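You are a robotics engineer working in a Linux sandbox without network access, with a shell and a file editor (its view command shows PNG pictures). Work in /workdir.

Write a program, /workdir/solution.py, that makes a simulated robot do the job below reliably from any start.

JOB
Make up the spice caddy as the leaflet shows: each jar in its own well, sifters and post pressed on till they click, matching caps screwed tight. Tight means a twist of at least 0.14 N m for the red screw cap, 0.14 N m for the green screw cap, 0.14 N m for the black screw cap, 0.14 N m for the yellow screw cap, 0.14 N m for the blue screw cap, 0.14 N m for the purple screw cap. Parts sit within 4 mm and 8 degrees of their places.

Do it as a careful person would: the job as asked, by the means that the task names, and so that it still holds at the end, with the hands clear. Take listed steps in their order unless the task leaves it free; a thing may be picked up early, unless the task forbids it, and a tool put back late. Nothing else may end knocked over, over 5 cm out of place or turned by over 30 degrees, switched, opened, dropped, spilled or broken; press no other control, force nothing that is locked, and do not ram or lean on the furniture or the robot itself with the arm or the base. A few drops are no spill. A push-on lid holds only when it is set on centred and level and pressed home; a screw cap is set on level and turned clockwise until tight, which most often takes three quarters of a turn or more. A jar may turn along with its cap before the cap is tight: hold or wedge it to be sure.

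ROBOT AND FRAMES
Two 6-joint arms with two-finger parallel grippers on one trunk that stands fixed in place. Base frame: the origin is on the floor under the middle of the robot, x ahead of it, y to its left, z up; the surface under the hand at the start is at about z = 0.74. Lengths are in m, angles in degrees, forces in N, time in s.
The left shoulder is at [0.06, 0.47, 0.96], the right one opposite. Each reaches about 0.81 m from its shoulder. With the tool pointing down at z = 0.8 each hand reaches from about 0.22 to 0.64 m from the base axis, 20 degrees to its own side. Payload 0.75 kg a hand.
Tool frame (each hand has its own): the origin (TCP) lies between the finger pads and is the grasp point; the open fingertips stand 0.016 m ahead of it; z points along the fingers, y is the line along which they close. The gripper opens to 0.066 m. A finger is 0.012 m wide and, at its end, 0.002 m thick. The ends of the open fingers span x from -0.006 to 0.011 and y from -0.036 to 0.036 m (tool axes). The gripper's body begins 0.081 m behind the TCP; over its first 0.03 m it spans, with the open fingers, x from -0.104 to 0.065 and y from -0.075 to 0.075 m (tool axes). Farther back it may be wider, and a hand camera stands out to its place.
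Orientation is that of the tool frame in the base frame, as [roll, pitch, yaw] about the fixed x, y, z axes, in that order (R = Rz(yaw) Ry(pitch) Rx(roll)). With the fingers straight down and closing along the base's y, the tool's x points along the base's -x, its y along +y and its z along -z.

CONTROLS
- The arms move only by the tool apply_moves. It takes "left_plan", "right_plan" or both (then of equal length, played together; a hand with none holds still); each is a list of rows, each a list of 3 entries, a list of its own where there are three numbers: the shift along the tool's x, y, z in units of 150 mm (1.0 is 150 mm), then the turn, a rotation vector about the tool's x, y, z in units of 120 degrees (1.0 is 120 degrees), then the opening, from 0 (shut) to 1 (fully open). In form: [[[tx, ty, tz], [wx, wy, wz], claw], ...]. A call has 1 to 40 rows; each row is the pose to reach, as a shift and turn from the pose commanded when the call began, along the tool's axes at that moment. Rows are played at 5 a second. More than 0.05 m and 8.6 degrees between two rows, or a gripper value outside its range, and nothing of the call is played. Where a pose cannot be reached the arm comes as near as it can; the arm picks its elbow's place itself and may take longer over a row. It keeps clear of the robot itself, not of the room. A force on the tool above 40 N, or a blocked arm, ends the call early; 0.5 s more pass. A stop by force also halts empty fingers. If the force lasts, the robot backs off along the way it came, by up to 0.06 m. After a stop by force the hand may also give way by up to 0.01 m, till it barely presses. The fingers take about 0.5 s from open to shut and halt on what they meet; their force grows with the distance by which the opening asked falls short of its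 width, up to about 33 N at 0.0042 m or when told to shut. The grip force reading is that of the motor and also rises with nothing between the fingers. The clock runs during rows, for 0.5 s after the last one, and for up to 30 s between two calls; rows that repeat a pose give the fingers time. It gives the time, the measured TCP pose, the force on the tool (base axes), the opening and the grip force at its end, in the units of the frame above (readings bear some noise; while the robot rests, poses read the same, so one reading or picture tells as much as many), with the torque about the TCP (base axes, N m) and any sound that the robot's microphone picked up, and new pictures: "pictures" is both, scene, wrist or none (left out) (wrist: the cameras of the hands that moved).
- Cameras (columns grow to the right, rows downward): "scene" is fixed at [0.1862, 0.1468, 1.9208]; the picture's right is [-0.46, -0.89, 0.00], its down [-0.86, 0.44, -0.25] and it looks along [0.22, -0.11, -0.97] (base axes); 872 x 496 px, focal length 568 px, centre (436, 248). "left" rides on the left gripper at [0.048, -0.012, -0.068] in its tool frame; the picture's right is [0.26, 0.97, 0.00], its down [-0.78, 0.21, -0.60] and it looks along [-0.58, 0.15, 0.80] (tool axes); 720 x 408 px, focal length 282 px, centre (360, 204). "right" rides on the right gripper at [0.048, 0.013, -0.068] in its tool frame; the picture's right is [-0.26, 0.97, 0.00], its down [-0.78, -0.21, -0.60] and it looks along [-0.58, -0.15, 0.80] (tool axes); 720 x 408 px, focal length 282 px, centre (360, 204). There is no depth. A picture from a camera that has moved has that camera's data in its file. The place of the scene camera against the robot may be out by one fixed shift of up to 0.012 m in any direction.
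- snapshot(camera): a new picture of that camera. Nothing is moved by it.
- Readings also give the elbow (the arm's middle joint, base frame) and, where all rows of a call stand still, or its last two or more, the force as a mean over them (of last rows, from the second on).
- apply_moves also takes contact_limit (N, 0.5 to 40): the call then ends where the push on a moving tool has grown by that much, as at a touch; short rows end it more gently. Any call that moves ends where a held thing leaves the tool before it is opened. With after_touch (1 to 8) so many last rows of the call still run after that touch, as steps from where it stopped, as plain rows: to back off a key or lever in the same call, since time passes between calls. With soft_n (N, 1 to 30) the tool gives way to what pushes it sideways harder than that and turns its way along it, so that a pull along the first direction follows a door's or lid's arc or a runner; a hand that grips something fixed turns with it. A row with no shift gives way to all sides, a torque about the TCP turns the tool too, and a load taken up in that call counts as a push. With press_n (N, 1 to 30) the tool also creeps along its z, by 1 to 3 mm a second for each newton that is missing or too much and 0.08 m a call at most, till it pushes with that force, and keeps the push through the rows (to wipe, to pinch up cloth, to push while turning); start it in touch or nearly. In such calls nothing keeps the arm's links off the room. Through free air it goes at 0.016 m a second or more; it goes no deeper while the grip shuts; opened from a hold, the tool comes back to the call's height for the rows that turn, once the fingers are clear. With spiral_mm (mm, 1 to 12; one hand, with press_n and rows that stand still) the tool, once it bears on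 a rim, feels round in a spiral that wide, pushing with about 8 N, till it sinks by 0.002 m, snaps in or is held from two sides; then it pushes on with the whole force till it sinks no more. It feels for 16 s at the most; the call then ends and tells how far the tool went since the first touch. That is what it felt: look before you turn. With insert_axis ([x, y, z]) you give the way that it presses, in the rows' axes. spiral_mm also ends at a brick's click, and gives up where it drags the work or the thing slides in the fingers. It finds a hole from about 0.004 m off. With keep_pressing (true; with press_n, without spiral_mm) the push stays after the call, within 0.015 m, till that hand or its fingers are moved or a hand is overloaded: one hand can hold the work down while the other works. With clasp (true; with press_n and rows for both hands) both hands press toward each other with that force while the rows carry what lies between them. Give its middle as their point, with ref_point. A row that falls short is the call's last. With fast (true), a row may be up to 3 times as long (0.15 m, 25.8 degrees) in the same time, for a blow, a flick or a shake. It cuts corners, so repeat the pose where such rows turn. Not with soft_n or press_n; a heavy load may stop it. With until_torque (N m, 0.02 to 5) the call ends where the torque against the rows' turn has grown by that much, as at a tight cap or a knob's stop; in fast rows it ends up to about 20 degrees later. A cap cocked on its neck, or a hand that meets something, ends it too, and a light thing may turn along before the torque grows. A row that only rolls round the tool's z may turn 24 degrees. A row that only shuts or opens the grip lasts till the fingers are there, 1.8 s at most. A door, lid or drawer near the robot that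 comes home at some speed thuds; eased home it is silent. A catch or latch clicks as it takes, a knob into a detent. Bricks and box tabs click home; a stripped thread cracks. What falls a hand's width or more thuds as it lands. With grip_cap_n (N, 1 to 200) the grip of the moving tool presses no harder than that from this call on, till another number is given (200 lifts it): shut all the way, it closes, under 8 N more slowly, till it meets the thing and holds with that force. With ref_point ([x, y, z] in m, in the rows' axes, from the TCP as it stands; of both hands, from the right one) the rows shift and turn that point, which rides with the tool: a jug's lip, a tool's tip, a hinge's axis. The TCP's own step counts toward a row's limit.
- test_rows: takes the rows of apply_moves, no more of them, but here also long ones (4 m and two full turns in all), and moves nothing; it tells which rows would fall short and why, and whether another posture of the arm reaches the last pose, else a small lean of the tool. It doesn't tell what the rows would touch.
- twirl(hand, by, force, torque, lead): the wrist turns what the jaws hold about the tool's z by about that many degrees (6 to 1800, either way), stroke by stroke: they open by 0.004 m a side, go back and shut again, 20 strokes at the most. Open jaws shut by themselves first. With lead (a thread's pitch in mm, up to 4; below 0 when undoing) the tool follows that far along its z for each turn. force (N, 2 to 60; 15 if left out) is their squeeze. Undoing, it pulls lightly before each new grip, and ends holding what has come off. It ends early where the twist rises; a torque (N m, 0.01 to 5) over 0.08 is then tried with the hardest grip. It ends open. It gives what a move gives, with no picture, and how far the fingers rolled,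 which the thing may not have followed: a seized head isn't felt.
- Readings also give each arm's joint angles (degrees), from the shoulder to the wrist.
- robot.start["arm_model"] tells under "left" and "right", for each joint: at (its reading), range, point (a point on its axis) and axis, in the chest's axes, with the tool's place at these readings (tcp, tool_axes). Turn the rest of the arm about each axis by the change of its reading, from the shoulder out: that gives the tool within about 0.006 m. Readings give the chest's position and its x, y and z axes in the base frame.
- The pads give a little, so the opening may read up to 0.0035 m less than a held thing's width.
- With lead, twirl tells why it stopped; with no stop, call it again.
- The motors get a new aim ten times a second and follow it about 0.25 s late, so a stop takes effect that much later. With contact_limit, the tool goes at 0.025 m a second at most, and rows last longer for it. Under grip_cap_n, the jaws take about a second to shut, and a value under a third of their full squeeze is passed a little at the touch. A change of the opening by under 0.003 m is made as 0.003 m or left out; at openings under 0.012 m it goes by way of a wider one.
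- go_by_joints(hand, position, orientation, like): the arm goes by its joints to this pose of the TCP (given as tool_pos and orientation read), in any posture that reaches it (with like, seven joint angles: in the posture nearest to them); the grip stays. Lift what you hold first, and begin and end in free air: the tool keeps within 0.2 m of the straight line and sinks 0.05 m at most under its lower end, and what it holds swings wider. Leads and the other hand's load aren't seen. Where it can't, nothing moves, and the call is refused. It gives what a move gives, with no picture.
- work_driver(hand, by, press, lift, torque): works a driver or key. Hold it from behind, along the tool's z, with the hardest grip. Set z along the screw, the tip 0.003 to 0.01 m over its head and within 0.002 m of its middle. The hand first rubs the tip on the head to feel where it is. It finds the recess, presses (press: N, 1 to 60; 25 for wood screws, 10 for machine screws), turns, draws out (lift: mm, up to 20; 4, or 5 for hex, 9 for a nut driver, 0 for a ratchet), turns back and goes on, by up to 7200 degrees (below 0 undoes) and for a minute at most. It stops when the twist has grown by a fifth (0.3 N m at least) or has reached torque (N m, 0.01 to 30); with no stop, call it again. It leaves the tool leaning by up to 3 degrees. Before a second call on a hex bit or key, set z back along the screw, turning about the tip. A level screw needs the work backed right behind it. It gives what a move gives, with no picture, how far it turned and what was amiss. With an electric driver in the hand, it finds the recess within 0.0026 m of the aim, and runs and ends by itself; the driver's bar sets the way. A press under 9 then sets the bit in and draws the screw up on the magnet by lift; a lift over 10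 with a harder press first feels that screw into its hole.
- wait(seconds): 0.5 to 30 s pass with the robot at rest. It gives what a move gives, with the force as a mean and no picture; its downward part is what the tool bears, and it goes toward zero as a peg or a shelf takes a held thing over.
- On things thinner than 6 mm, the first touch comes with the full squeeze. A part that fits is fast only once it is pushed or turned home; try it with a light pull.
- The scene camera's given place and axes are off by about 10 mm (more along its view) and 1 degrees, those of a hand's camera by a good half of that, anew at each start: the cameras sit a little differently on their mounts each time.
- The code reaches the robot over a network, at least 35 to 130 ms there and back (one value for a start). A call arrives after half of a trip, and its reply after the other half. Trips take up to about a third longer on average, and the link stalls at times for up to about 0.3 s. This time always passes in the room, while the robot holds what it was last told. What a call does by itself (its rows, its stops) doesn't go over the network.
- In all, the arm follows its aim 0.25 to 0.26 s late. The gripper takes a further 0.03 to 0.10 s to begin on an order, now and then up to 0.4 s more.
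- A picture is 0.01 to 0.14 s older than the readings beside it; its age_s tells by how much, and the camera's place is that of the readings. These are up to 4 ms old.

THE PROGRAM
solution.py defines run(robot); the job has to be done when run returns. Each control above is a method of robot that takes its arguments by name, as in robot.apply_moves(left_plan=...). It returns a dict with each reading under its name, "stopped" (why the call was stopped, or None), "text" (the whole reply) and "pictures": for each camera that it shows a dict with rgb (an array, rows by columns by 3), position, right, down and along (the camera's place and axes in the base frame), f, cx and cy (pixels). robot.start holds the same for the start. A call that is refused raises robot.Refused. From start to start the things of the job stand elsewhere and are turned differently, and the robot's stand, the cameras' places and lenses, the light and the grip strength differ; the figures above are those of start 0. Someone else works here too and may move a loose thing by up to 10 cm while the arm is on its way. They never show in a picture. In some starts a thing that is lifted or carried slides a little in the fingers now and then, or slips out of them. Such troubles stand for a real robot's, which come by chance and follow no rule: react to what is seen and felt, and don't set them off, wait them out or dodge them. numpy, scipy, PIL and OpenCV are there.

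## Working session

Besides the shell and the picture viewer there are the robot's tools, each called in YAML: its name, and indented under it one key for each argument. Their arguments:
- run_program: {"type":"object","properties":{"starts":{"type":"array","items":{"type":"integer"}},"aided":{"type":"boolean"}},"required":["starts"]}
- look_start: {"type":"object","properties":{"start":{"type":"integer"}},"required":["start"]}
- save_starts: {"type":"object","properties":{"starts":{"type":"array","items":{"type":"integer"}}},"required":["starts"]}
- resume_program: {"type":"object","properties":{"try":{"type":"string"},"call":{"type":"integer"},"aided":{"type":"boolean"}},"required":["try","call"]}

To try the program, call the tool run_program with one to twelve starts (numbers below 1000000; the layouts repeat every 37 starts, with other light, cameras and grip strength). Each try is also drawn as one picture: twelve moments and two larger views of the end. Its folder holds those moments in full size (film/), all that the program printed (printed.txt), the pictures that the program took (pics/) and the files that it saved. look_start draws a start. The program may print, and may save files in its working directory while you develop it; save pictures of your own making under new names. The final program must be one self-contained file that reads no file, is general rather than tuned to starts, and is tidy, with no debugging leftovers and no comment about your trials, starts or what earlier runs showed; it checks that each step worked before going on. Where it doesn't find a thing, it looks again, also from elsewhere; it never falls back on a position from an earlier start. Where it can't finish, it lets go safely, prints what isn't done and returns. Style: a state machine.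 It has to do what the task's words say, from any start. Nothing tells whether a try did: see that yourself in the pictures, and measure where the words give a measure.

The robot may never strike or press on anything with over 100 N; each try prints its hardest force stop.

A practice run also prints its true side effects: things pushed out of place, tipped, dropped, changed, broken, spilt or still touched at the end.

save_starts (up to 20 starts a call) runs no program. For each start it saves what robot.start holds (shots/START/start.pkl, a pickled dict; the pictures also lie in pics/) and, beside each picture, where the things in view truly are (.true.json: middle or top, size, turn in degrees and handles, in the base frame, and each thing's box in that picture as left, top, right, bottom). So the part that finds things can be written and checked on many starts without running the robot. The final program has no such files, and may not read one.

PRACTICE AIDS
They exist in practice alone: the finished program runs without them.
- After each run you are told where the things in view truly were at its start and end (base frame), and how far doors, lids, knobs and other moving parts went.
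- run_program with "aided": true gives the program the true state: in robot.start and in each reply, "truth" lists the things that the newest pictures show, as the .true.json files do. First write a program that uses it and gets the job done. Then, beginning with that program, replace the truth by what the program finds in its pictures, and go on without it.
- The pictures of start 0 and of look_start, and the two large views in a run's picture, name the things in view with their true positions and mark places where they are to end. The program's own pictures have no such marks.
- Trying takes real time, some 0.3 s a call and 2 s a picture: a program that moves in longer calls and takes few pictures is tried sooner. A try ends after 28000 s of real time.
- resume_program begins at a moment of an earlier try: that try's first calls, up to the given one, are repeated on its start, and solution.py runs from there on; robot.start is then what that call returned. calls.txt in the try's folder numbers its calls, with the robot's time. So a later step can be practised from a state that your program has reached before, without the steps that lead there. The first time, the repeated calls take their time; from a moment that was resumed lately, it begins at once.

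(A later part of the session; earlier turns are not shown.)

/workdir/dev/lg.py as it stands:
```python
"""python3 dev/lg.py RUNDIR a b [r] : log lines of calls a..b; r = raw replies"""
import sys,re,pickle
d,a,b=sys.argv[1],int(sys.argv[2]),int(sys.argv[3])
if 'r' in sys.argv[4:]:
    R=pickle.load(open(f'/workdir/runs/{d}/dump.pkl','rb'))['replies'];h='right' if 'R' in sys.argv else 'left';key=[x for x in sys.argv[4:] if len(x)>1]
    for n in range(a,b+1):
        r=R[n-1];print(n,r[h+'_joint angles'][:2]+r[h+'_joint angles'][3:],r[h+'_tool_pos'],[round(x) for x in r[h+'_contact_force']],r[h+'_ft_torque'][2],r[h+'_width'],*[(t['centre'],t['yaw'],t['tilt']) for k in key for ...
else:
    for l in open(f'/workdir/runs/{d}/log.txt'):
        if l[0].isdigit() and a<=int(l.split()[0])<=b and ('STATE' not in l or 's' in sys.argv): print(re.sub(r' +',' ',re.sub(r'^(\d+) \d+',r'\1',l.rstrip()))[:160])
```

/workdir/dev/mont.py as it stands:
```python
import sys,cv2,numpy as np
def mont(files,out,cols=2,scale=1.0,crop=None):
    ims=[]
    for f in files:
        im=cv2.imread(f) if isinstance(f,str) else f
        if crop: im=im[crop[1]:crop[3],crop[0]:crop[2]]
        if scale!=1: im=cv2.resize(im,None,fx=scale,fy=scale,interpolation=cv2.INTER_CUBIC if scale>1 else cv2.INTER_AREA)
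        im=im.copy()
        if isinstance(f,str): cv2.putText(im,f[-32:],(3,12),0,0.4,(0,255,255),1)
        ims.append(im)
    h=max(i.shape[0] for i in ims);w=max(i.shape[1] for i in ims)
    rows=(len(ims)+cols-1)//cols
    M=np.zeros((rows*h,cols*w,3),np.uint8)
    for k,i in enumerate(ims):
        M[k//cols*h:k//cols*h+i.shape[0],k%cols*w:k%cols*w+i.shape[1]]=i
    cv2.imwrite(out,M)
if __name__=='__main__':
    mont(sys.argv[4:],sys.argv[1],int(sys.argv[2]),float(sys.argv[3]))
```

```bash
cd /workdir; wc -l src/*; cat src/h_job.py
```

```text
   160 src/a_head.py
   193 src/b_print.py
   403 src/c_fit.py
   227 src/d_find.py
   224 src/e_arm.py
   490 src/f_plan.py
   271 src/g_scout.py
   481 src/h_job.py
  2449 total
# ---------------------------------------------------------------- the job

PRESS_FORCES = (9, 15, 20, 25, 30)
THREAD_PITCH, STROKE, TIGHT_TWIST = 0.003, rad(160), 0.38
SEATED_WITHIN = {"jar": (0.011, 0.007, 9), "sifter": (0.004, 0.006, 6), "cap": (0.004, 0.003, 6)}
PECKS = np.r_[np.zeros((2, 2)), 0.0026 * turn(2, rad([0, 180, 60, 240, 120, 300]))[:, :2, 0]]
SIDE_GLANCES = ((0.05, 0, -0.015), (0.035, 0, -0.01), (0.025, 0, 0), (-0.03, 0, -0.01))
ASKEW = rad(9)
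PASSING_LINE = -0.07
MOST_ROUNDS = 200


class Job:
    """The state machine: each state is a method that returns the next one."""

    def __init__(self, robot):
        self.arms = [Arm(robot, "right"), Arm(robot, "left")]
        self.arm = self.fitter = self.arms[1]
        self.room = Room(self.fitter)
        self.scout = Scout(self.room, self.arms)
        self.part, self.grasp, self.seat, self.goal, self.avoid = self.room.caddy, 0, None, None, ()
        self.surveyed, self.mapped, self.rounds = False, False, 0
        self.faults = Trouble, robot.Refused, ValueError, LookupError, cv2.error

    # ---- taking stock

    def survey(self):
        """Calibrates both arms and finds everything on the table; is done twice if the map has gaps."""
        scout = self.scout
        for arm in self.arms:
            scout.calibrate_on_caddy(arm)
            scout.scan_side(arm, 10)
        scout.find_prints()
        complete = scout.map_room()
        scout.find_prints()
        scout.find_post()
        self.surveyed, self.mapped = True, complete or self.surveyed
        return self.choose

    def search(self):
        """Looks for a missing part patch by patch, outward from where it or its like was seen last."""
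        scout, part, room = self.scout, self.part, self.room
        alike = [p.centre for p in room.things() if p.kind in (part.kind, "caddy")]
        likely = np.r_[(np.mean(alike, 0) if part.last_seen is None else part.last_seen)[:2], 0]
        patches = grid(room.front + np.arange(0.07, 0.5, 0.14), room.wall - np.arange(0.08, TABLE_WIDTH, 0.15), (0,))
        around = np.linspace(-0.06, 0.06, 5)
        for middle in [likely] + sorted(patches, key=lambda place: norm(place - likely)):
            self.arm = self.nearest_arm(middle)
            scout.scan(self.arm, grid(around, around, (TABLE + 0.05,)) + middle, 4)
            scout.find_prints()
            scout.find_post()
            if part.pose is not None:
                return self.choose
        part.failures += 3
        raise Trouble(f"the {part} is nowhere to be seen")

    def choose(self):
        """Takes up the next part in the leaflet's order."""
        room, missing = self.room, self.scout.missing()
        self.rounds += 1
        if room.caddy.given_up or self.rounds > MOST_ROUNDS:
            return self.finish
        if not self.mapped:
            return self.survey
        if missing:
            self.part = missing[0]
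            return self.search
        self.scout.views, self.scout.sightings = [], []
        due = list(filter(room.is_due, room.loose))
        if not due:
            return self.finish
        berth = room.caddy.pose
        if well_reach(berth) > WELL_REACH and not any(p.done for p in room.loose[3:]):
            self.part, berth = room.caddy, caddy_berth(room)
        if berth is None:
            raise Trouble("there is no room for the caddy within reach")
        blockers = [p for p in in_the_way(room, berth) if p.failures < 5]
        D("berth", berth[:2, 3].round(3), *blockers) if blockers or berth is not room.caddy.pose else 0  #D
        if blockers:
            self.part = min(blockers, key=lambda p: (p.failures, tilt_of(p.pose) > 45))
            self.seat, self.avoid = None, between(room.caddy.pose, berth, 4)
        elif berth is not room.caddy.pose:
            self.seat, self.avoid = berth, ()
        else:
            self.part = min(due, key=attrgetter("rank"))
            self.seat, self.avoid = room.seat_of(self.part), ()
            if room.on_seat(self.part):
                return self.check
        return self.plan

    # ---- fetching a part

    def plan(self):
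        """Settles the arm and the grasp. What hems the part in, or lies where it is to be passed on, goes first."""
        room, part = self.room, self.part
        free = any(len(usable_grasps(room, arm, part, part.pose)[0]) for arm in self.arms)
        crowded = np.array([room.front + 0.07, PASSING_LINE]) if free else part.centre[:2]
        gaps = {p: norm(p.centre[:2] - crowded) for p in room.things() if p in room.loose and not p.done}
        neighbours = [p for p in sorted(gaps, key=gaps.get) if gaps[p] < 0.15 and p is not part][:2]
        passed_in_vain = free and part.moves and gaps.get(part, 1) < 0.15
        aside, choice = [*self.avoid, shift(*crowded, TABLE)], None
        for mover, seat, avoid in [(part, self.seat, self.avoid)] + [(p, None, aside) for p in neighbours]:
            mover.last_seen = mover.centre
            plan = plan_move(room, self.arms, mover, seat, avoid)
            choice = (mover, avoid, plan) if plan else choice
            if plan and (plan[-1] is seat or not passed_in_vain):
                break
        if choice:
            self.part, self.avoid, (self.arm, self.grasp, self.seat) = choice
            part.failures += self.part is not part
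            return self.approach
        self.arm = self.nearest_arm(part.centre)
        if part.failures % 3 == 1:
            for doubted in [part] + neighbours:
                self.scout.examine(self.arm, doubted, spread=LOOSE / 3)
        raise Trouble(f"there is no way to take the {part}")

    def approach(self):
        """Looks at the part again from just before it."""
        arm, part, grasps, views = self.arm, self.part, grasps_of(self.part.kind), []
        grasp, back = grasps.poses[self.grasp], shift(z=-BACK_OFF[part.kind])
        stops = arm.joints_for(part.pose @ grasp @ back @ frame(origin=[*SIDE_GLANCES, TCP]))
        handy = (joint_room(stops) > 0) & (self.room.clearance(arm, stops, WIDEST) > 0.015)
        for joints in [*stops[:-1][handy[:-1]][:1], stops[-1]]:
            self.scout.travel(arm, joints)
            views.append(arm.view())
        fit = self.scout.update(part, views)
        if not fit or not fit.evidence[-1].telling:
            self.scout.examine(arm, part, views[-1:])
            self.scout.travel(arm, arm.joints_for(part.pose @ grasp @ back))
        if norm(part.centre - part.last_seen) > 0.012:
            part.moves += 1
            return self.choose
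        arm.open_to(grasps.openings[self.grasp])
        return self.take

    def take(self):
        arm, part, grasps = self.arm, self.part, grasps_of(self.part.kind)
        self.grip(part.pose @ grasps.poses[self.grasp], grasps.widths[self.grasp])
        if part.kind == "caddy":
            return self.slide
        height = SINK[part.kind] + 0.018 if self.room.on_caddy(part) else 0.025
        arm.held, arm.in_hand, arm.sounds = part, inv(grasps.squared[self.grasp]), ""
        self.goal, part.pose = part.pose, None
        self.lift(height)
        return self.deliver

    def slide(self):
        arm, caddy = self.arm, self.part
        hold, bias = inv(caddy.pose) @ arm.pose, arm.bias
        for pushed in in_the_way(self.room, self.seat):
            pushed.lose()
        try:
            for _ in range(2):
                arm.glide(self.seat @ hold, 0.01)
        finally:
            arm.bias = bias
            self.room.move_caddy(on_table(arm.pose @ inv(hold)))
        self.let_go()
        self.scout.examine(arm, caddy)
        caddy.moves += 1
        caddy.failures += caddy.moves > 2
        return self.choose

    def deliver(self):
        """Decides, from how the part really sits in the hand, whether it goes to its seat or is put down."""
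        arm, part = self.arm, self.part
        measured = self.scout.check_hold(arm)
        slid_back = norm(centre_of(part.kind, arm.pose @ arm.in_hand) - centre_of(part.kind, self.goal)) < 0.012
        if slid_back:
            return self.set_down
        if measured and self.seat is not None and not part.given_up:
            goal = self.place_for_held(self.room.seat_of(part))
            if goal is not None:
                self.goal = goal
                return self.insert
        goal = self.place_for_held(None, self.avoid)
        self.goal = self.goal if goal is None else goal
        self.hover(0.025)
        return self.set_down

    def set_down(self):
        arm, part = self.arm, self.part
        if self.lower(-0.0005, tolerance=0.004) > 0.012:
            raise Trouble(f"something is under the {part}")
        part.moves += 1
        self.let_go()
        part.pose = self.room.settled(part.kind, part.pose)
        if not self.scout.update(part, [arm.view()]):
            self.scout.examine(arm, part)
        return self.choose

    # ---- fitting it

    def insert(self):
        """Measures the seat afresh and lowers the part onto it."""
        arm, part, room = self.arm, self.part, self.room
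        sink, on_seat = SINK[part.kind], inv(room.seat_of(part)) @ self.goal
        self.scout.examine(arm, room.base_of(part), near=self.above_goal(HOVER[part.kind]))
        self.goal = room.seat_of(part) @ on_seat
        self.hover(HOVER[part.kind])
        if part.kind == "post":
            self.lower(HOVER["post"] - 0.022, tolerance=0.002, depth=0.005)
        axis = arm.in_hand[:3, 2]
        for aside in np.diff(PECKS, axis=0, prepend=0):
            self.goal = shift(*aside) @ self.goal
            self.lower(sink + 0.002, tolerance=0.0011, depth=0.002)
            high = self.lower(sink - 0.005, tolerance=0.0018, longest=0.004)
            if high < sink - 0.0025 and not arm.clicked:
                high = self.lower(-0.001, tolerance=0.004, longest=0.008)
            if high < 0.005 or arm.clicked:
                return self.press_home if part.kind in ("sifter", "post") else self.release
            arm.glide(shift(z=sink + 0.012) @ self.goal @ inv(arm.in_hand), 0.012)
            self.recheck_hold()
            if axis @ arm.in_hand[:3, 2] < np.cos(ASKEW):
                break
        arm.glide(shift(z=HOVER[part.kind] - sink - 0.012) @ arm.pose, 0.012)
        raise Trouble(f"the {part} does not go in")

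    def press_home(self):
        self.press_till_click(self.arm.in_hand[:3, 3], PRESS_FORCES[:-1])
        return self.release

    def release(self):
        self.let_go()
        self.part.home = self.arm.clicked
        return self.check

    def check(self):
        """Looks at how the part sits, and at what is left to do about it."""
        part = self.part
        if part.home and part.kind in ("sifter", "post"):
            part.pose, part.done = self.room.seat_of(part), True
            return self.choose
        if part.kind == "post":
            part.pose = self.room.seat_of(part)
            return self.tamp
        if not any(self.looks_seated() for _ in range(2)):
            part.failures += 1
            return self.plan if not part.given_up else self.choose
        if part.kind == "jar":
            part.pose, part.done = self.room.seat_of(part), True
        return {"jar": self.choose, "sifter": self.tamp, "cap": self.reach_cap}[part.kind]

    def tamp(self):
        """Presses on the part's top with the shut fingertips."""
        arm, part = self.fitter, self.part
        self.arm, top = arm, carry(part.pose, UP * HEIGHTS[part.kind])
        goal = self.from_above(top, 0.0) @ shift(*-FINGERTIP)
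        self.scout.travel(arm, arm.joints_for(arm.within_reach(shift(z=0.02) @ goal)))
        arm.open_to(0)
        arm.sounds = ""
        felt = arm.creep(shift(z=-0.008) @ goal, -UP, FINGERTIP, longest=0.008) > 0.002
        if felt:
            self.press_till_click(FINGERTIP, PRESS_FORCES)
        part.home = arm.clicked
        arm.glide(shift(z=0.03) @ goal)
        arm.open_to(WIDEST)
        if part.home:
            return self.check
        if not felt:
            part.lose()
        raise Trouble(f"the {part} did not click")

    def reach_cap(self):
        """Brings the open hand over the cap on its jar."""
        self.arm = arm = self.fitter
        self.scout.travel(arm, arm.joints_for(arm.within_reach(shift(z=0.035) @ self.round_cap())))
        return self.screw

    def screw(self):
        """Turns the cap clockwise, stroke by stroke, till a fresh grip finds it tight."""
        arm, cap = self.arm, self.part
        for _ in range(8):
            arm.open_to(0.06)
            arm.roll_to(-STROKE, 20)
            if not self.scout.update(cap, [arm.view()]):
                raise Trouble(f"the {cap} is not to be seen on its jar")
            self.grip(self.round_cap(), 2 * CAP_RADIUS)
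            arm.press(3)
            if cap.home and self.bears_twist():
                self.let_go()
                return self.check_cap
            cap.home = arm.roll_to(STROKE, until_torque=0.17) and self.bears_twist()
            turned = arm.read[5] + STROKE
            cap.pose = shift(z=-THREAD_PITCH * turned / rad(360)) @ cap.pose @ frame(turn(2, -turned))
            arm.press(0)
        raise Trouble(f"the {cap} does not get tight")

    def check_cap(self):
        """A tight cap is level and has gone down its thread."""
        cap = self.part
        self.scout.examine(self.arm, cap, spread=LOOSE / 3)
        _, high, tilt = self.misfit()
        D(" screwed", cap, "aside %.1f high %.1f tilt %.1f" % (_ * 1e3, high * 1e3, tilt))  #D
        if high > -0.0015 or tilt > 6:
            raise Trouble(f"the {cap} is not down on its jar")
        cap.done = True
        return self.choose

    # ---- trouble and the end

    def setback(self, trouble):
        self.part.failures, self.part.trouble = self.part.failures + 1, str(trouble)
        self.arm.shunned.append(self.arm.read)
        return self.recover if self.part.failures < 2 * MOST_FAILURES else self.finish

    def recover(self):
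        """Gets the hand clear after a step that failed, with the part if it is still held."""
        arm, part = self.arm, self.arm.held
        arm.ease_off()
        if part and arm.width < 0.008:
            part.last_seen, arm.held = arm.pose[:3, 3], None
        if not arm.held:
            self.let_go()
            return self.choose
        if arm.clicked:
            return self.release
        self.lift(0.03)
        if part.failures % 2 == 0:
            self.seat = None
        return self.deliver if part.failures % 3 else self.abandon

    def abandon(self):
        """Lowers the held part over a free spot till it touches, however it hangs, and lets go."""
        arm, part, avoid = self.arm, self.arm.held, [self.room.caddy.pose]
        place = self.place_for_held(None, avoid)
        if place is None:
            places, costs = standing_places(self.room, arm, part, avoid)
            goal, rise = self.from_above(places[costs.argmin(), :3, 3] + UP * 0.02, arm.read[5]), HEIGHTS[part.kind]
        else:
            goal, rise = place @ inv(arm.in_hand), 0.05
        self.scout.travel(arm, arm.joints_for(arm.within_reach(shift(z=rise) @ goal)))
        arm.creep(arm.within_reach(goal), -UP, tolerance=0.01, longest=0.01)
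        self.let_go()
        part.lose()
        return self.choose

    def finish(self):
        """Puts down what is still held, takes both hands out of the way and tells what is not done."""
        for _, arm in itertools.product(range(2), self.arms):
            try:
                self.arm = arm
                if arm.held:
                    self.abandon()
                self.scout.park(arm)
            except self.faults as trouble:
                print(f"The {arm.side} arm is not parked: {trouble}")
        left = [part for part in self.room.loose if not part.done]
        for part in left:
            print(f"Not done: the {part} ({part.trouble or self.room.caddy.trouble or 'an earlier step is open'})")
        if not left:
            print("The spice caddy is made up.")

    # ---- motions and measures that the states share

    def nearest_arm(self, point):
        return min(self.arms, key=lambda arm: norm(arm.shoulder - point))

    def place_for_held(self, seat, avoid=()):
        """The best pose for the held part, on a seat or else on the table; None if there is none."""
        arm = self.arm
        hold = inv(arm.in_hand)[None], np.array([arm.width]), np.zeros(1)
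        return best_place(self.room, arm, arm.held, hold, seat, avoid)[2]

    def above_goal(self, height):
        """The posture that holds the part this high over where it is to go."""
        return self.arm.joints_for(self.arm.within_reach(shift(z=height) @ self.goal @ inv(self.arm.in_hand)))

    def hover(self, height):
        """Holds the part over where it is to go, once it has stopped shifting in the fingers."""
        for _ in range(3):
            self.scout.travel(self.arm, self.above_goal(height))
            if self.recheck_hold() < 0.003:
                break

    def recheck_hold(self):
        """Gives how far the part has shifted in the fingers; if a round one has spun, its goal spins along."""
        before = self.arm.in_hand
        self.scout.check_hold(self.arm)
        change = inv(before) @ self.arm.in_hand
        if self.part.kind != "jar":
            self.goal = self.goal @ frame(turn(2, yaw_of(change)))
        return norm(change[:3, 3])

    def lift(self, height):
        """Raises the hand, drawing it away from the wall as far as the window sill demands."""
        arm, room = self.arm, self.room
        ends = [shift(0, -aside, height) @ arm.pose for aside in (0, 0.012, 0.025, 0.045)]
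        clear = [self.clearance_to(end, room.things(), ground=False) for end in ends]
        arm.glide(ends[np.argmax(np.minimum(clear, 0.012))], 0.012)

    def clearance_to(self, end, without, **options):
        """How near the arm comes to anything on the straight way to a pose."""
        arm = self.arm
        joints = arm.joints_for(between(arm.pose, arm.within_reach(end), 5)[1:])
        return self.room.clearance(arm, joints, arm.width, without, **options).min()

    def lower(self, height, **care):
        """Lowers the held part to this height over where it is to go; gives the height it got to."""
        arm = self.arm
        return height + arm.creep(shift(z=height) @ self.goal @ inv(arm.in_hand), -UP, arm.in_hand[:3, 3], **care)

    def round_cap(self):
        """The tool pose that begins a stroke, with the fingertips clear of the jar's shoulders."""
        return self.from_above(self.part.centre + UP * 0.007, -STROKE) @ shift(x=-0.001)

    def from_above(self, point, roll):
        """The tool pose that points straight down at a point, with the last joint at roll."""
        joints = self.arm.joints_for(self.arm.within_reach(frame(pointing(0), point)))
        return frame(self.arm.tool_at(np.r_[joints[:5], roll])[:3, :3], point)

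    def misfit(self):
        """How far the part is beside and above its seat, and by how many degrees it leans."""
        offset = (self.part.pose - self.room.seat_of(self.part))[:3, 3]
        return norm(offset[:2]), offset[2], tilt_of(self.part.pose)

    def looks_seated(self):
        self.scout.examine(self.arm, self.part, spread=LOOSE / 3)
        D(" check", self.part, np.multiply(self.misfit(), (1e3, 1e3, 1)).round(1), self.part.home)  #D
        return np.less_equal(self.misfit(), SEATED_WITHIN[self.part.kind]).all()

    def grip(self, goal, width):
        """Brings the open fingers to the goal and shuts them on something of this width."""
        arm = self.arm
        short = arm.creep(goal, goal[:3, 2], tolerance=0.0013)
        if short > 0.004:
            raise Trouble(f"the fingers did not get round the {self.part}")
        if short > 0.001:
            arm.press(0)
        if short < -0.003:
            arm.creep(goal, -goal[:3, 2], tolerance=0.0013, depth=0.002)
        arm.open_to(0)
        D(" grip", arm.width)  #D
        if not -0.004 < arm.width - width < 0.0015:
            raise Trouble(f"the fingers did not close on the {self.part}")

    def let_go(self):
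        """Takes the push off, opens a little, backs off and opens wide."""
        arm, room = self.arm, self.room
        arm.press(0)
        if arm.held:
            arm.held.pose, arm.held = arm.pose @ arm.in_hand, None
        arm.open_to(arm.width + 0.012)
        if room.clearance(arm, arm.read[None], WIDEST)[0] < 0.02:
            ways = unit(UP * np.array([[0], [1], [9]]) - arm.pose[:3, 2]) * BACK_OFF[self.part.kind]
            ends = [shift(*way) @ arm.pose for way in ways]
            clear = [self.clearance_to(end, [self.part]) for end in ends]
            arm.glide(ends[np.argmax(np.minimum(clear, 0.012) - (0, 0.003, 0.005))], 0.015)
        arm.open_to(WIDEST)

    def press_till_click(self, point, forces):
        """Presses ever harder, unless the part gives way without a click."""
        arm, lowest = self.arm, self.arm.pose[2, 3] - SINK[self.part.kind]
        for force in forces:
            if not arm.clicked and arm.pose[2, 3] > lowest:
                arm.press(force, point)
                D("  press", force, arm.force, arm.pose[2, 3].round(4), arm.sounds)  #D

    def bears_twist(self):
        """Turns on by small steps; gives whether the cap then holds against the full twist."""
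        arm = self.arm
        for _ in range(14):
            arm.roll_to(min(arm.aim[5] + rad(1.3), JOINT_HIGH[5]))
            D("  twist", deg(arm.read[5]).round(1), deg(arm.aim - arm.read)[5].round(1), arm.twist, arm.width)  #D
            if arm.twist >= TIGHT_TWIST:
                return True
        return False


def run(robot):
    job = Job(robot)
    state = job.choose
    while state != job.finish:
        try:
            D("STATE", state.__name__, job.part, job.arm.side)  #D
            state = state()
        except job.faults as trouble:
            D("TROUBLE", job.part, trouble, "" if isinstance(trouble, Trouble) else _tb.format_exc())  #D
            state = job.setback(trouble)
    job.finish()
```

```bash
cd /workdir; python3 dev/lg.py 032_start403 668 700 | cut -c1-250 | head -60; ls runs/032_start403/pics | wc -l; ls runs/032_start403/pics | awk -F_ '$1>=140 && $1<=156' | grep png | tr '\n' ' '; tail -30 runs/032_start403/printed.txt | cut -c1-300
```

```text
668 hold mustard sifter p1.0/1.0 o0.77/25 w1 [ 0.2874 -0.0398 0.7685] t0.4 #143 slid [-0.6 0.2 -0.3 0.6 -0.1 0.5] 0.0365
672 update mustard jar p0.0/0.0 o0.48/28 w0 [0.4573 0.2387 0.8039] t0.6 #145 moved [ 0.4 -1.6 1.7]
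673 !! None stopped in row 7 (left hand): the held thing left the tool; the commanded pose is now the measured one
673 TROUBLE mustard sifter stopped in row 7 (left hand): the held thing left the tool; the commanded pose is now the measured one
1132
142_left.png 145_left.png 153_left.png 156_left.png Not done: the mustard sifter (the mustard sifter is nowhere to be seen)
Not done: the mustard cap (an earlier step is open)
```

View /workdir/runs/032_start403/film.png

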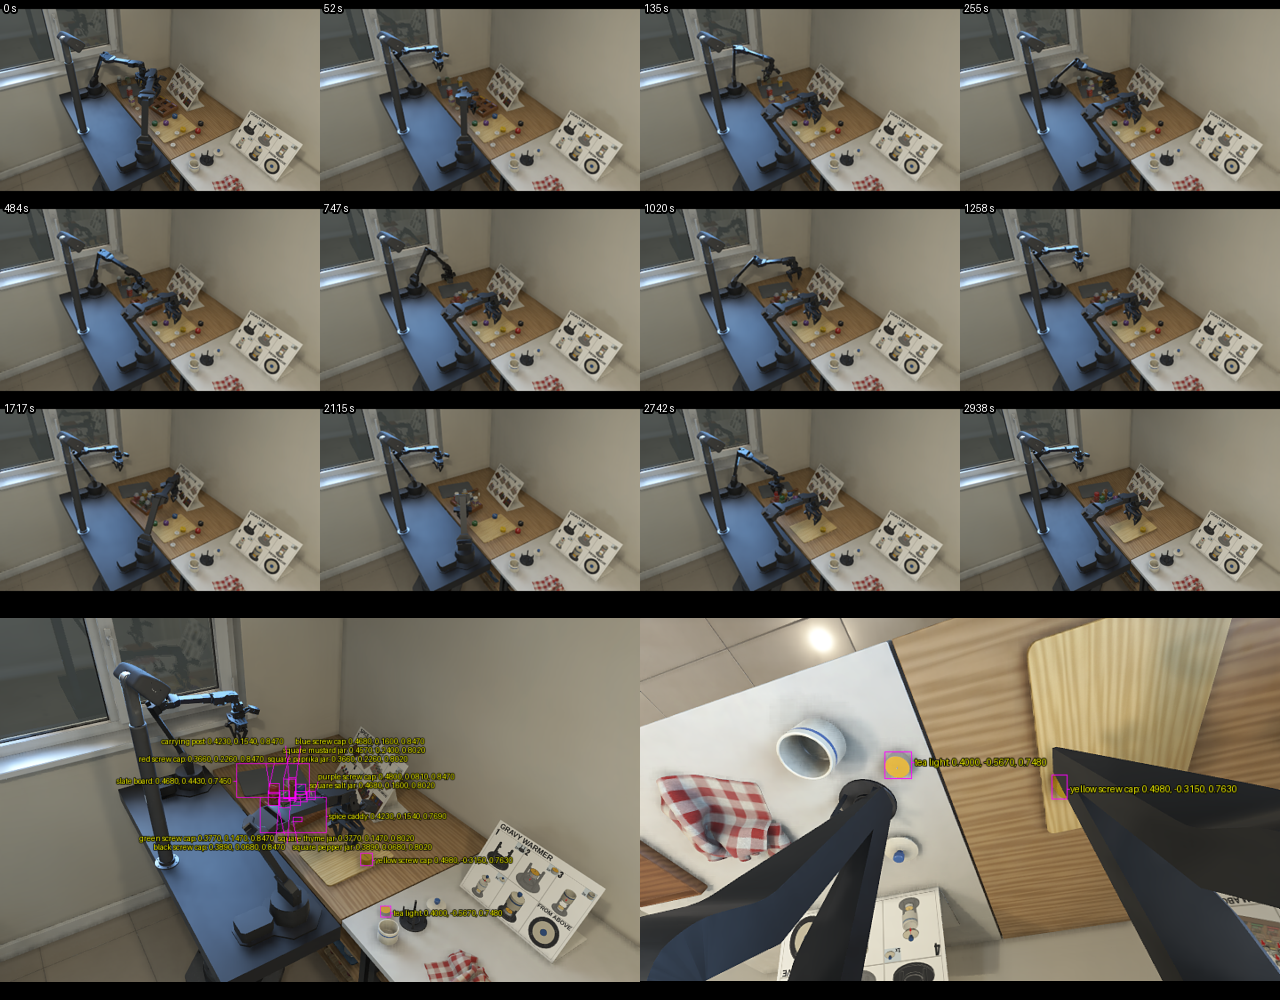

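```bash
cd /workdir; ls runs/032_start403/pics | grep png | sed -n 1,400p | tr '\n' ' ' | cut -c1-3000; sed -n 665,685p runs/032_start403/calls.txt | cut -c1-250; cat dev/cs.py
```

```text
000_left.png 000_right.png 000_scene.png 003_right.png 006_right.png 009_right.png 013_right.png 016_right.png 020_right.png 022_right.png 025_right.png 027_right.png 030_right.png 032_right.png 035_right.png 038_right.png 040_right.png 043_right.png 046_right.png 048_right.png 051_right.png 055_left.png 059_left.png 062_left.png 064_left.png 068_left.png 071_left.png 073_left.png 077_left.png 080_left.png 082_left.png 084_left.png 087_left.png 089_left.png 091_left.png 094_left.png 096_left.png 099_left.png 1001_right.png 1003_right.png 1005_right.png 1007_right.png 1009_right.png 1011_right.png 1013_right.png 1018_left.png 101_left.png 1020_left.png 1022_left.png 1024_left.png 1026_left.png 1028_left.png 1030_left.png 1032_left.png 1035_left.png 1038_left.png 1040_left.png 1042_left.png 1044_left.png 1046_left.png 1048_left.png 104_left.png 1050_left.png 1052_left.png 1054_left.png 1056_left.png 1058_left.png 1061_left.png 1063_left.png 1065_left.png 1067_left.png 1069_left.png 106_left.png 1071_left.png 1073_left.png 1075_left.png 1077_left.png 1079_left.png 1081_left.png 1083_left.png 1085_left.png 1087_left.png 1089_left.png 1091_left.png 1094_left.png 1096_left.png 1098_left.png 1100_left.png 1102_left.png 1104_left.png 1106_left.png 1108_left.png 1110_left.png 1112_left.png 1114_left.png 1116_left.png 1118_left.png 1120_left.png 1122_left.png 1124_left.png 1126_left.png 1128_left.png 1130_left.png 1132_left.png 1134_left.png 1136_left.png 1138_left.png 1140_left.png 1142_left.png 1145_left.png 1148_left.png 1151_left.png 1154_left.png 1156_left.png 1158_left.png 1160_left.png 1162_left.png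 1164_left.png 1166_left.png 1168_left.png 1170_left.png 1172_left.png 1174_left.png 1176_left.png 1178_left.png 117_left.png 1180_left.png 1183_left.png 1185_left.png 1188_right.png 1190_right.png 1192_right.png 1194_right.png 1197_right.png 1199_right.png 119_left.png 1201_right.png 1203_right.png 1205_right.png 1207_right.png 1209_right.png 1211_right.png 1214_left.png 1216_left.png 1218_left.png 1220_left.png 1223_right.png 1225_right.png 1227_right.png 1229_right.png 1231_right.png 1233_right.png 1235_right.png 1237_right.png 1239_right.png 1241_right.png 1243_right.png 1245_right.png 1249_right.png 1251_right.png 1253_right.png 1255_right.png 1257_right.png 1259_right.png 1261_right.png 1263_right.png 1265_right.png 1267_right.png 1269_right.png 1271_right.png 1273_right.png 1275_right.png 1277_right.png 1279_right.png 1281_right.png 1283_right.png 1285_right.png 1287_right.png 1289_right.png 128_left.png 1291_right.png 1293_right.png 1295_right.png 1299_right.png 1301_right.png 1310_right.png 1312_right.png 1314_right.png 1316_right.png 131_left.png 1333_right.png 1335_right.png 133_left.png 1344_right.png 1346_right.png 1355_right.png 1358_left.png 1360_left.png 1369_left.png 1371_left.png 1373_left.png 1375_left.png 1377_left.png 1379_left.png 1397_right.png 1399_right.png 1412_right.png 1415_right.png 1425_right.png 1428_left.png 142_left.png 14
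665 969.7 s apply_moves
666 971.1 s apply_moves
667 972.5 s apply_moves
668 973.3 s apply_moves
669 976.6 s apply_moves
670 977.4 s apply_moves
671 979.6 s apply_moves
672 980.4 s apply_moves
673 982.9 s apply_moves
674 983.7 s apply_moves
675 984.5 s apply_moves
676 985.4 s apply_moves
677 986.4 s apply_moves
678 988.0 s apply_moves
679 988.8 s apply_moves
680 990.0 s apply_moves
681 990.8 s apply_moves
682 994.2 s apply_moves
683 994.9 s apply_moves
684 997.0 s apply_moves
685 997.7 s apply_moves
"""offline access to the fit cases of runs"""
import pickle,sys,time,glob,re,json
from types import SimpleNamespace as NS
sys.path.insert(0,'/workdir/dev')
from mont import mont
D=lambda *a:0
for f in sorted(glob.glob('/workdir/src/*.py')): exec(compile(open(f).read(),f,'exec'))
np.set_printoptions(suppress=True,linewidth=200)
ST=pickle.load(open('/workdir/shots/0/start.pkl','rb'));COL=dict(zip(SPICES,'purple blue yellow black green red'.split()))
def mkarm(side,errors,given):
    a=Arm.__new__(Arm);a.side,a.shoulder,a.errors,a.given_mount,a.blur,a.held,a.claw,a.shunned=side,SHOULDERS[side],errors,given,.8,None,1,[];a.wedging=False;return a
class Run:
    def __init__(s,d):
        s.d=d;x=pickle.load(open(f'/workdir/runs/{d}/dump.pkl','rb'));s.x=x;s.cases,s.replies,s.rooms=x['cases'],x['replies'],x['rooms'];s.off={}
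        s.files=sorted(glob.glob(f'/workdir/runs/{d}/pics/*t.json'),key=lambda f:int(f.split('/')[-1].split('_')[0]));s.num=np.array([int(f.split('/')[-1].split('_')[0]) for f in s.files])
        s.keys=np.array([j['position']+j['along']+j['right'] for f in s.files for j in [json.load(open(f))]])
    def match(s,n,side,read,given):
        C=forward(side,read)@given;e=abs(s.keys-np.r_[C[:3,3],C[:3,2],C[:3,0]])@np.repeat([1,.1,.1],3)+1e-6*abs(s.num-n);return e.argmin(),e.min()
    def pic(s,*a): return cv2.imread(s.files[s.match(*a)[0]][:-4]+'png')[...,::-1]
    def view(s,v):
        n,side,read,width,err,given,K,free=v;a=mkarm(side,err,given);a.read,a.width=read,width
        o=View(a,dict(rgb=s.pic(n,side,read,given),f=K[0,0],cx=K[0,2]+.5,cy=K[1,2]+.5));o.n=n
        if free is not None: o.free=cv2.imdecode(free,0)
        return o
    def views(s,c): return [s.view(v) for v in c['views']]
    def span(s,a,b):
        ref={v[1]:v for c in s.cases for v in c['views']};out=[];T={}
        for side in ref:
            arm=mkarm(side,0,0);arm.sounds='';rd=[]
            for r in s.replies: arm.note(r);rd.append((arm.read,arm.width))
            C=forward(side,np.array([x[0] for x in rd]))@ref[side][5];T[side]=rd,np.c_[C[:,:3,3],C[:,:3,2],C[:,:3,0]]
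        for k,f in enumerate(s.files):
            side='left' if 'left' in f else 'right';rd,K=T[side];e=abs(K-s.keys[k])@np.repeat([1,.1,.1],3);e[s.num[k]:]=9;n=e.argmin()+1
            if s.num[k] and a<=n<=b: out.append(s.view((n,side,*rd[n-1],*ref[side][4:7],None)))
        return out
    def room(s,n):
        d=[x for x in s.rooms if x['n']<=n][-1];arms=[mkarm(h,a['errors'],a['given_mount']) for h,a in zip(('right','left'),d['arms'])];r=Room(arms[1])
        for a in arms: a.sounds='';a.note(s.replies[n-1])
        for p,v in zip((r.caddy,r.leaflet,*r.loose),d['parts']): vars(p).update(v)
        (r.front,r.wall),r.pads=d['edges'],[Part('pad',pose=p) for p in d['pads']];return r,arms
    def truth(s,c,pose):
        kind,name=c['kind'],c['name'];key={'caddy':'spice caddy','jar':f'square {name.lower()} jar','sifter':'sifter','post':'post'}.get(kind) or COL[name]+' screw cap'
        p=carry(pose,UP*.029) if kind=='caddy' else centre_of(kind,pose);ts=[t for t in s.replies[c['views'][-1][0]-1].get('truth',[]) if key in t['name']]
        t=min(ts,key=lambda t:norm(t['centre']-p),default=None)
        return (p-t['centre'],t) if t and norm(p-t['centre'])<.012 else (None,None)
    def fit(s,c,views=None,**k):
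        c=dict(c,**k);return best_fit(views or s.views(c),NS(**c),c['priors'],c['reach'],c['spread'],c['axes'])
def crop(v,pose,kind,size=300,half=None,text='',ev=None):
    C=inv(v.camera)@pose;c=v.project(C,[UP*HEIGHTS[kind]/2])[0];r=min(260,(half or max(HEIGHTS[kind]*.62,.03))*282/carry(C,UP*HEIGHTS[kind]/2)[2]);k=size/2/r
    A=np.array([[k,0,size/2-k*c[0]],[0,k,size/2-k*c[1]]]);im=cv2.warpAffine(v.rgb[...,::-1],A,(size,size),flags=cv2.INTER_CUBIC)
    im=np.uint8(np.clip(im*(230/max(60,np.percentile(im,99))),0,255))
    if kind!='caddy':
        for p in v.project(C,outline_of(kind,inv(C)[:3,3])[0])@A[:,:2].T+A[:,2]: cv2.circle(im,(round(p[0]),round(p[1])),1,(0,255,0),-1)
    cv2.putText(im,text,(3,14),0,.45,(0,255,255));return im
```

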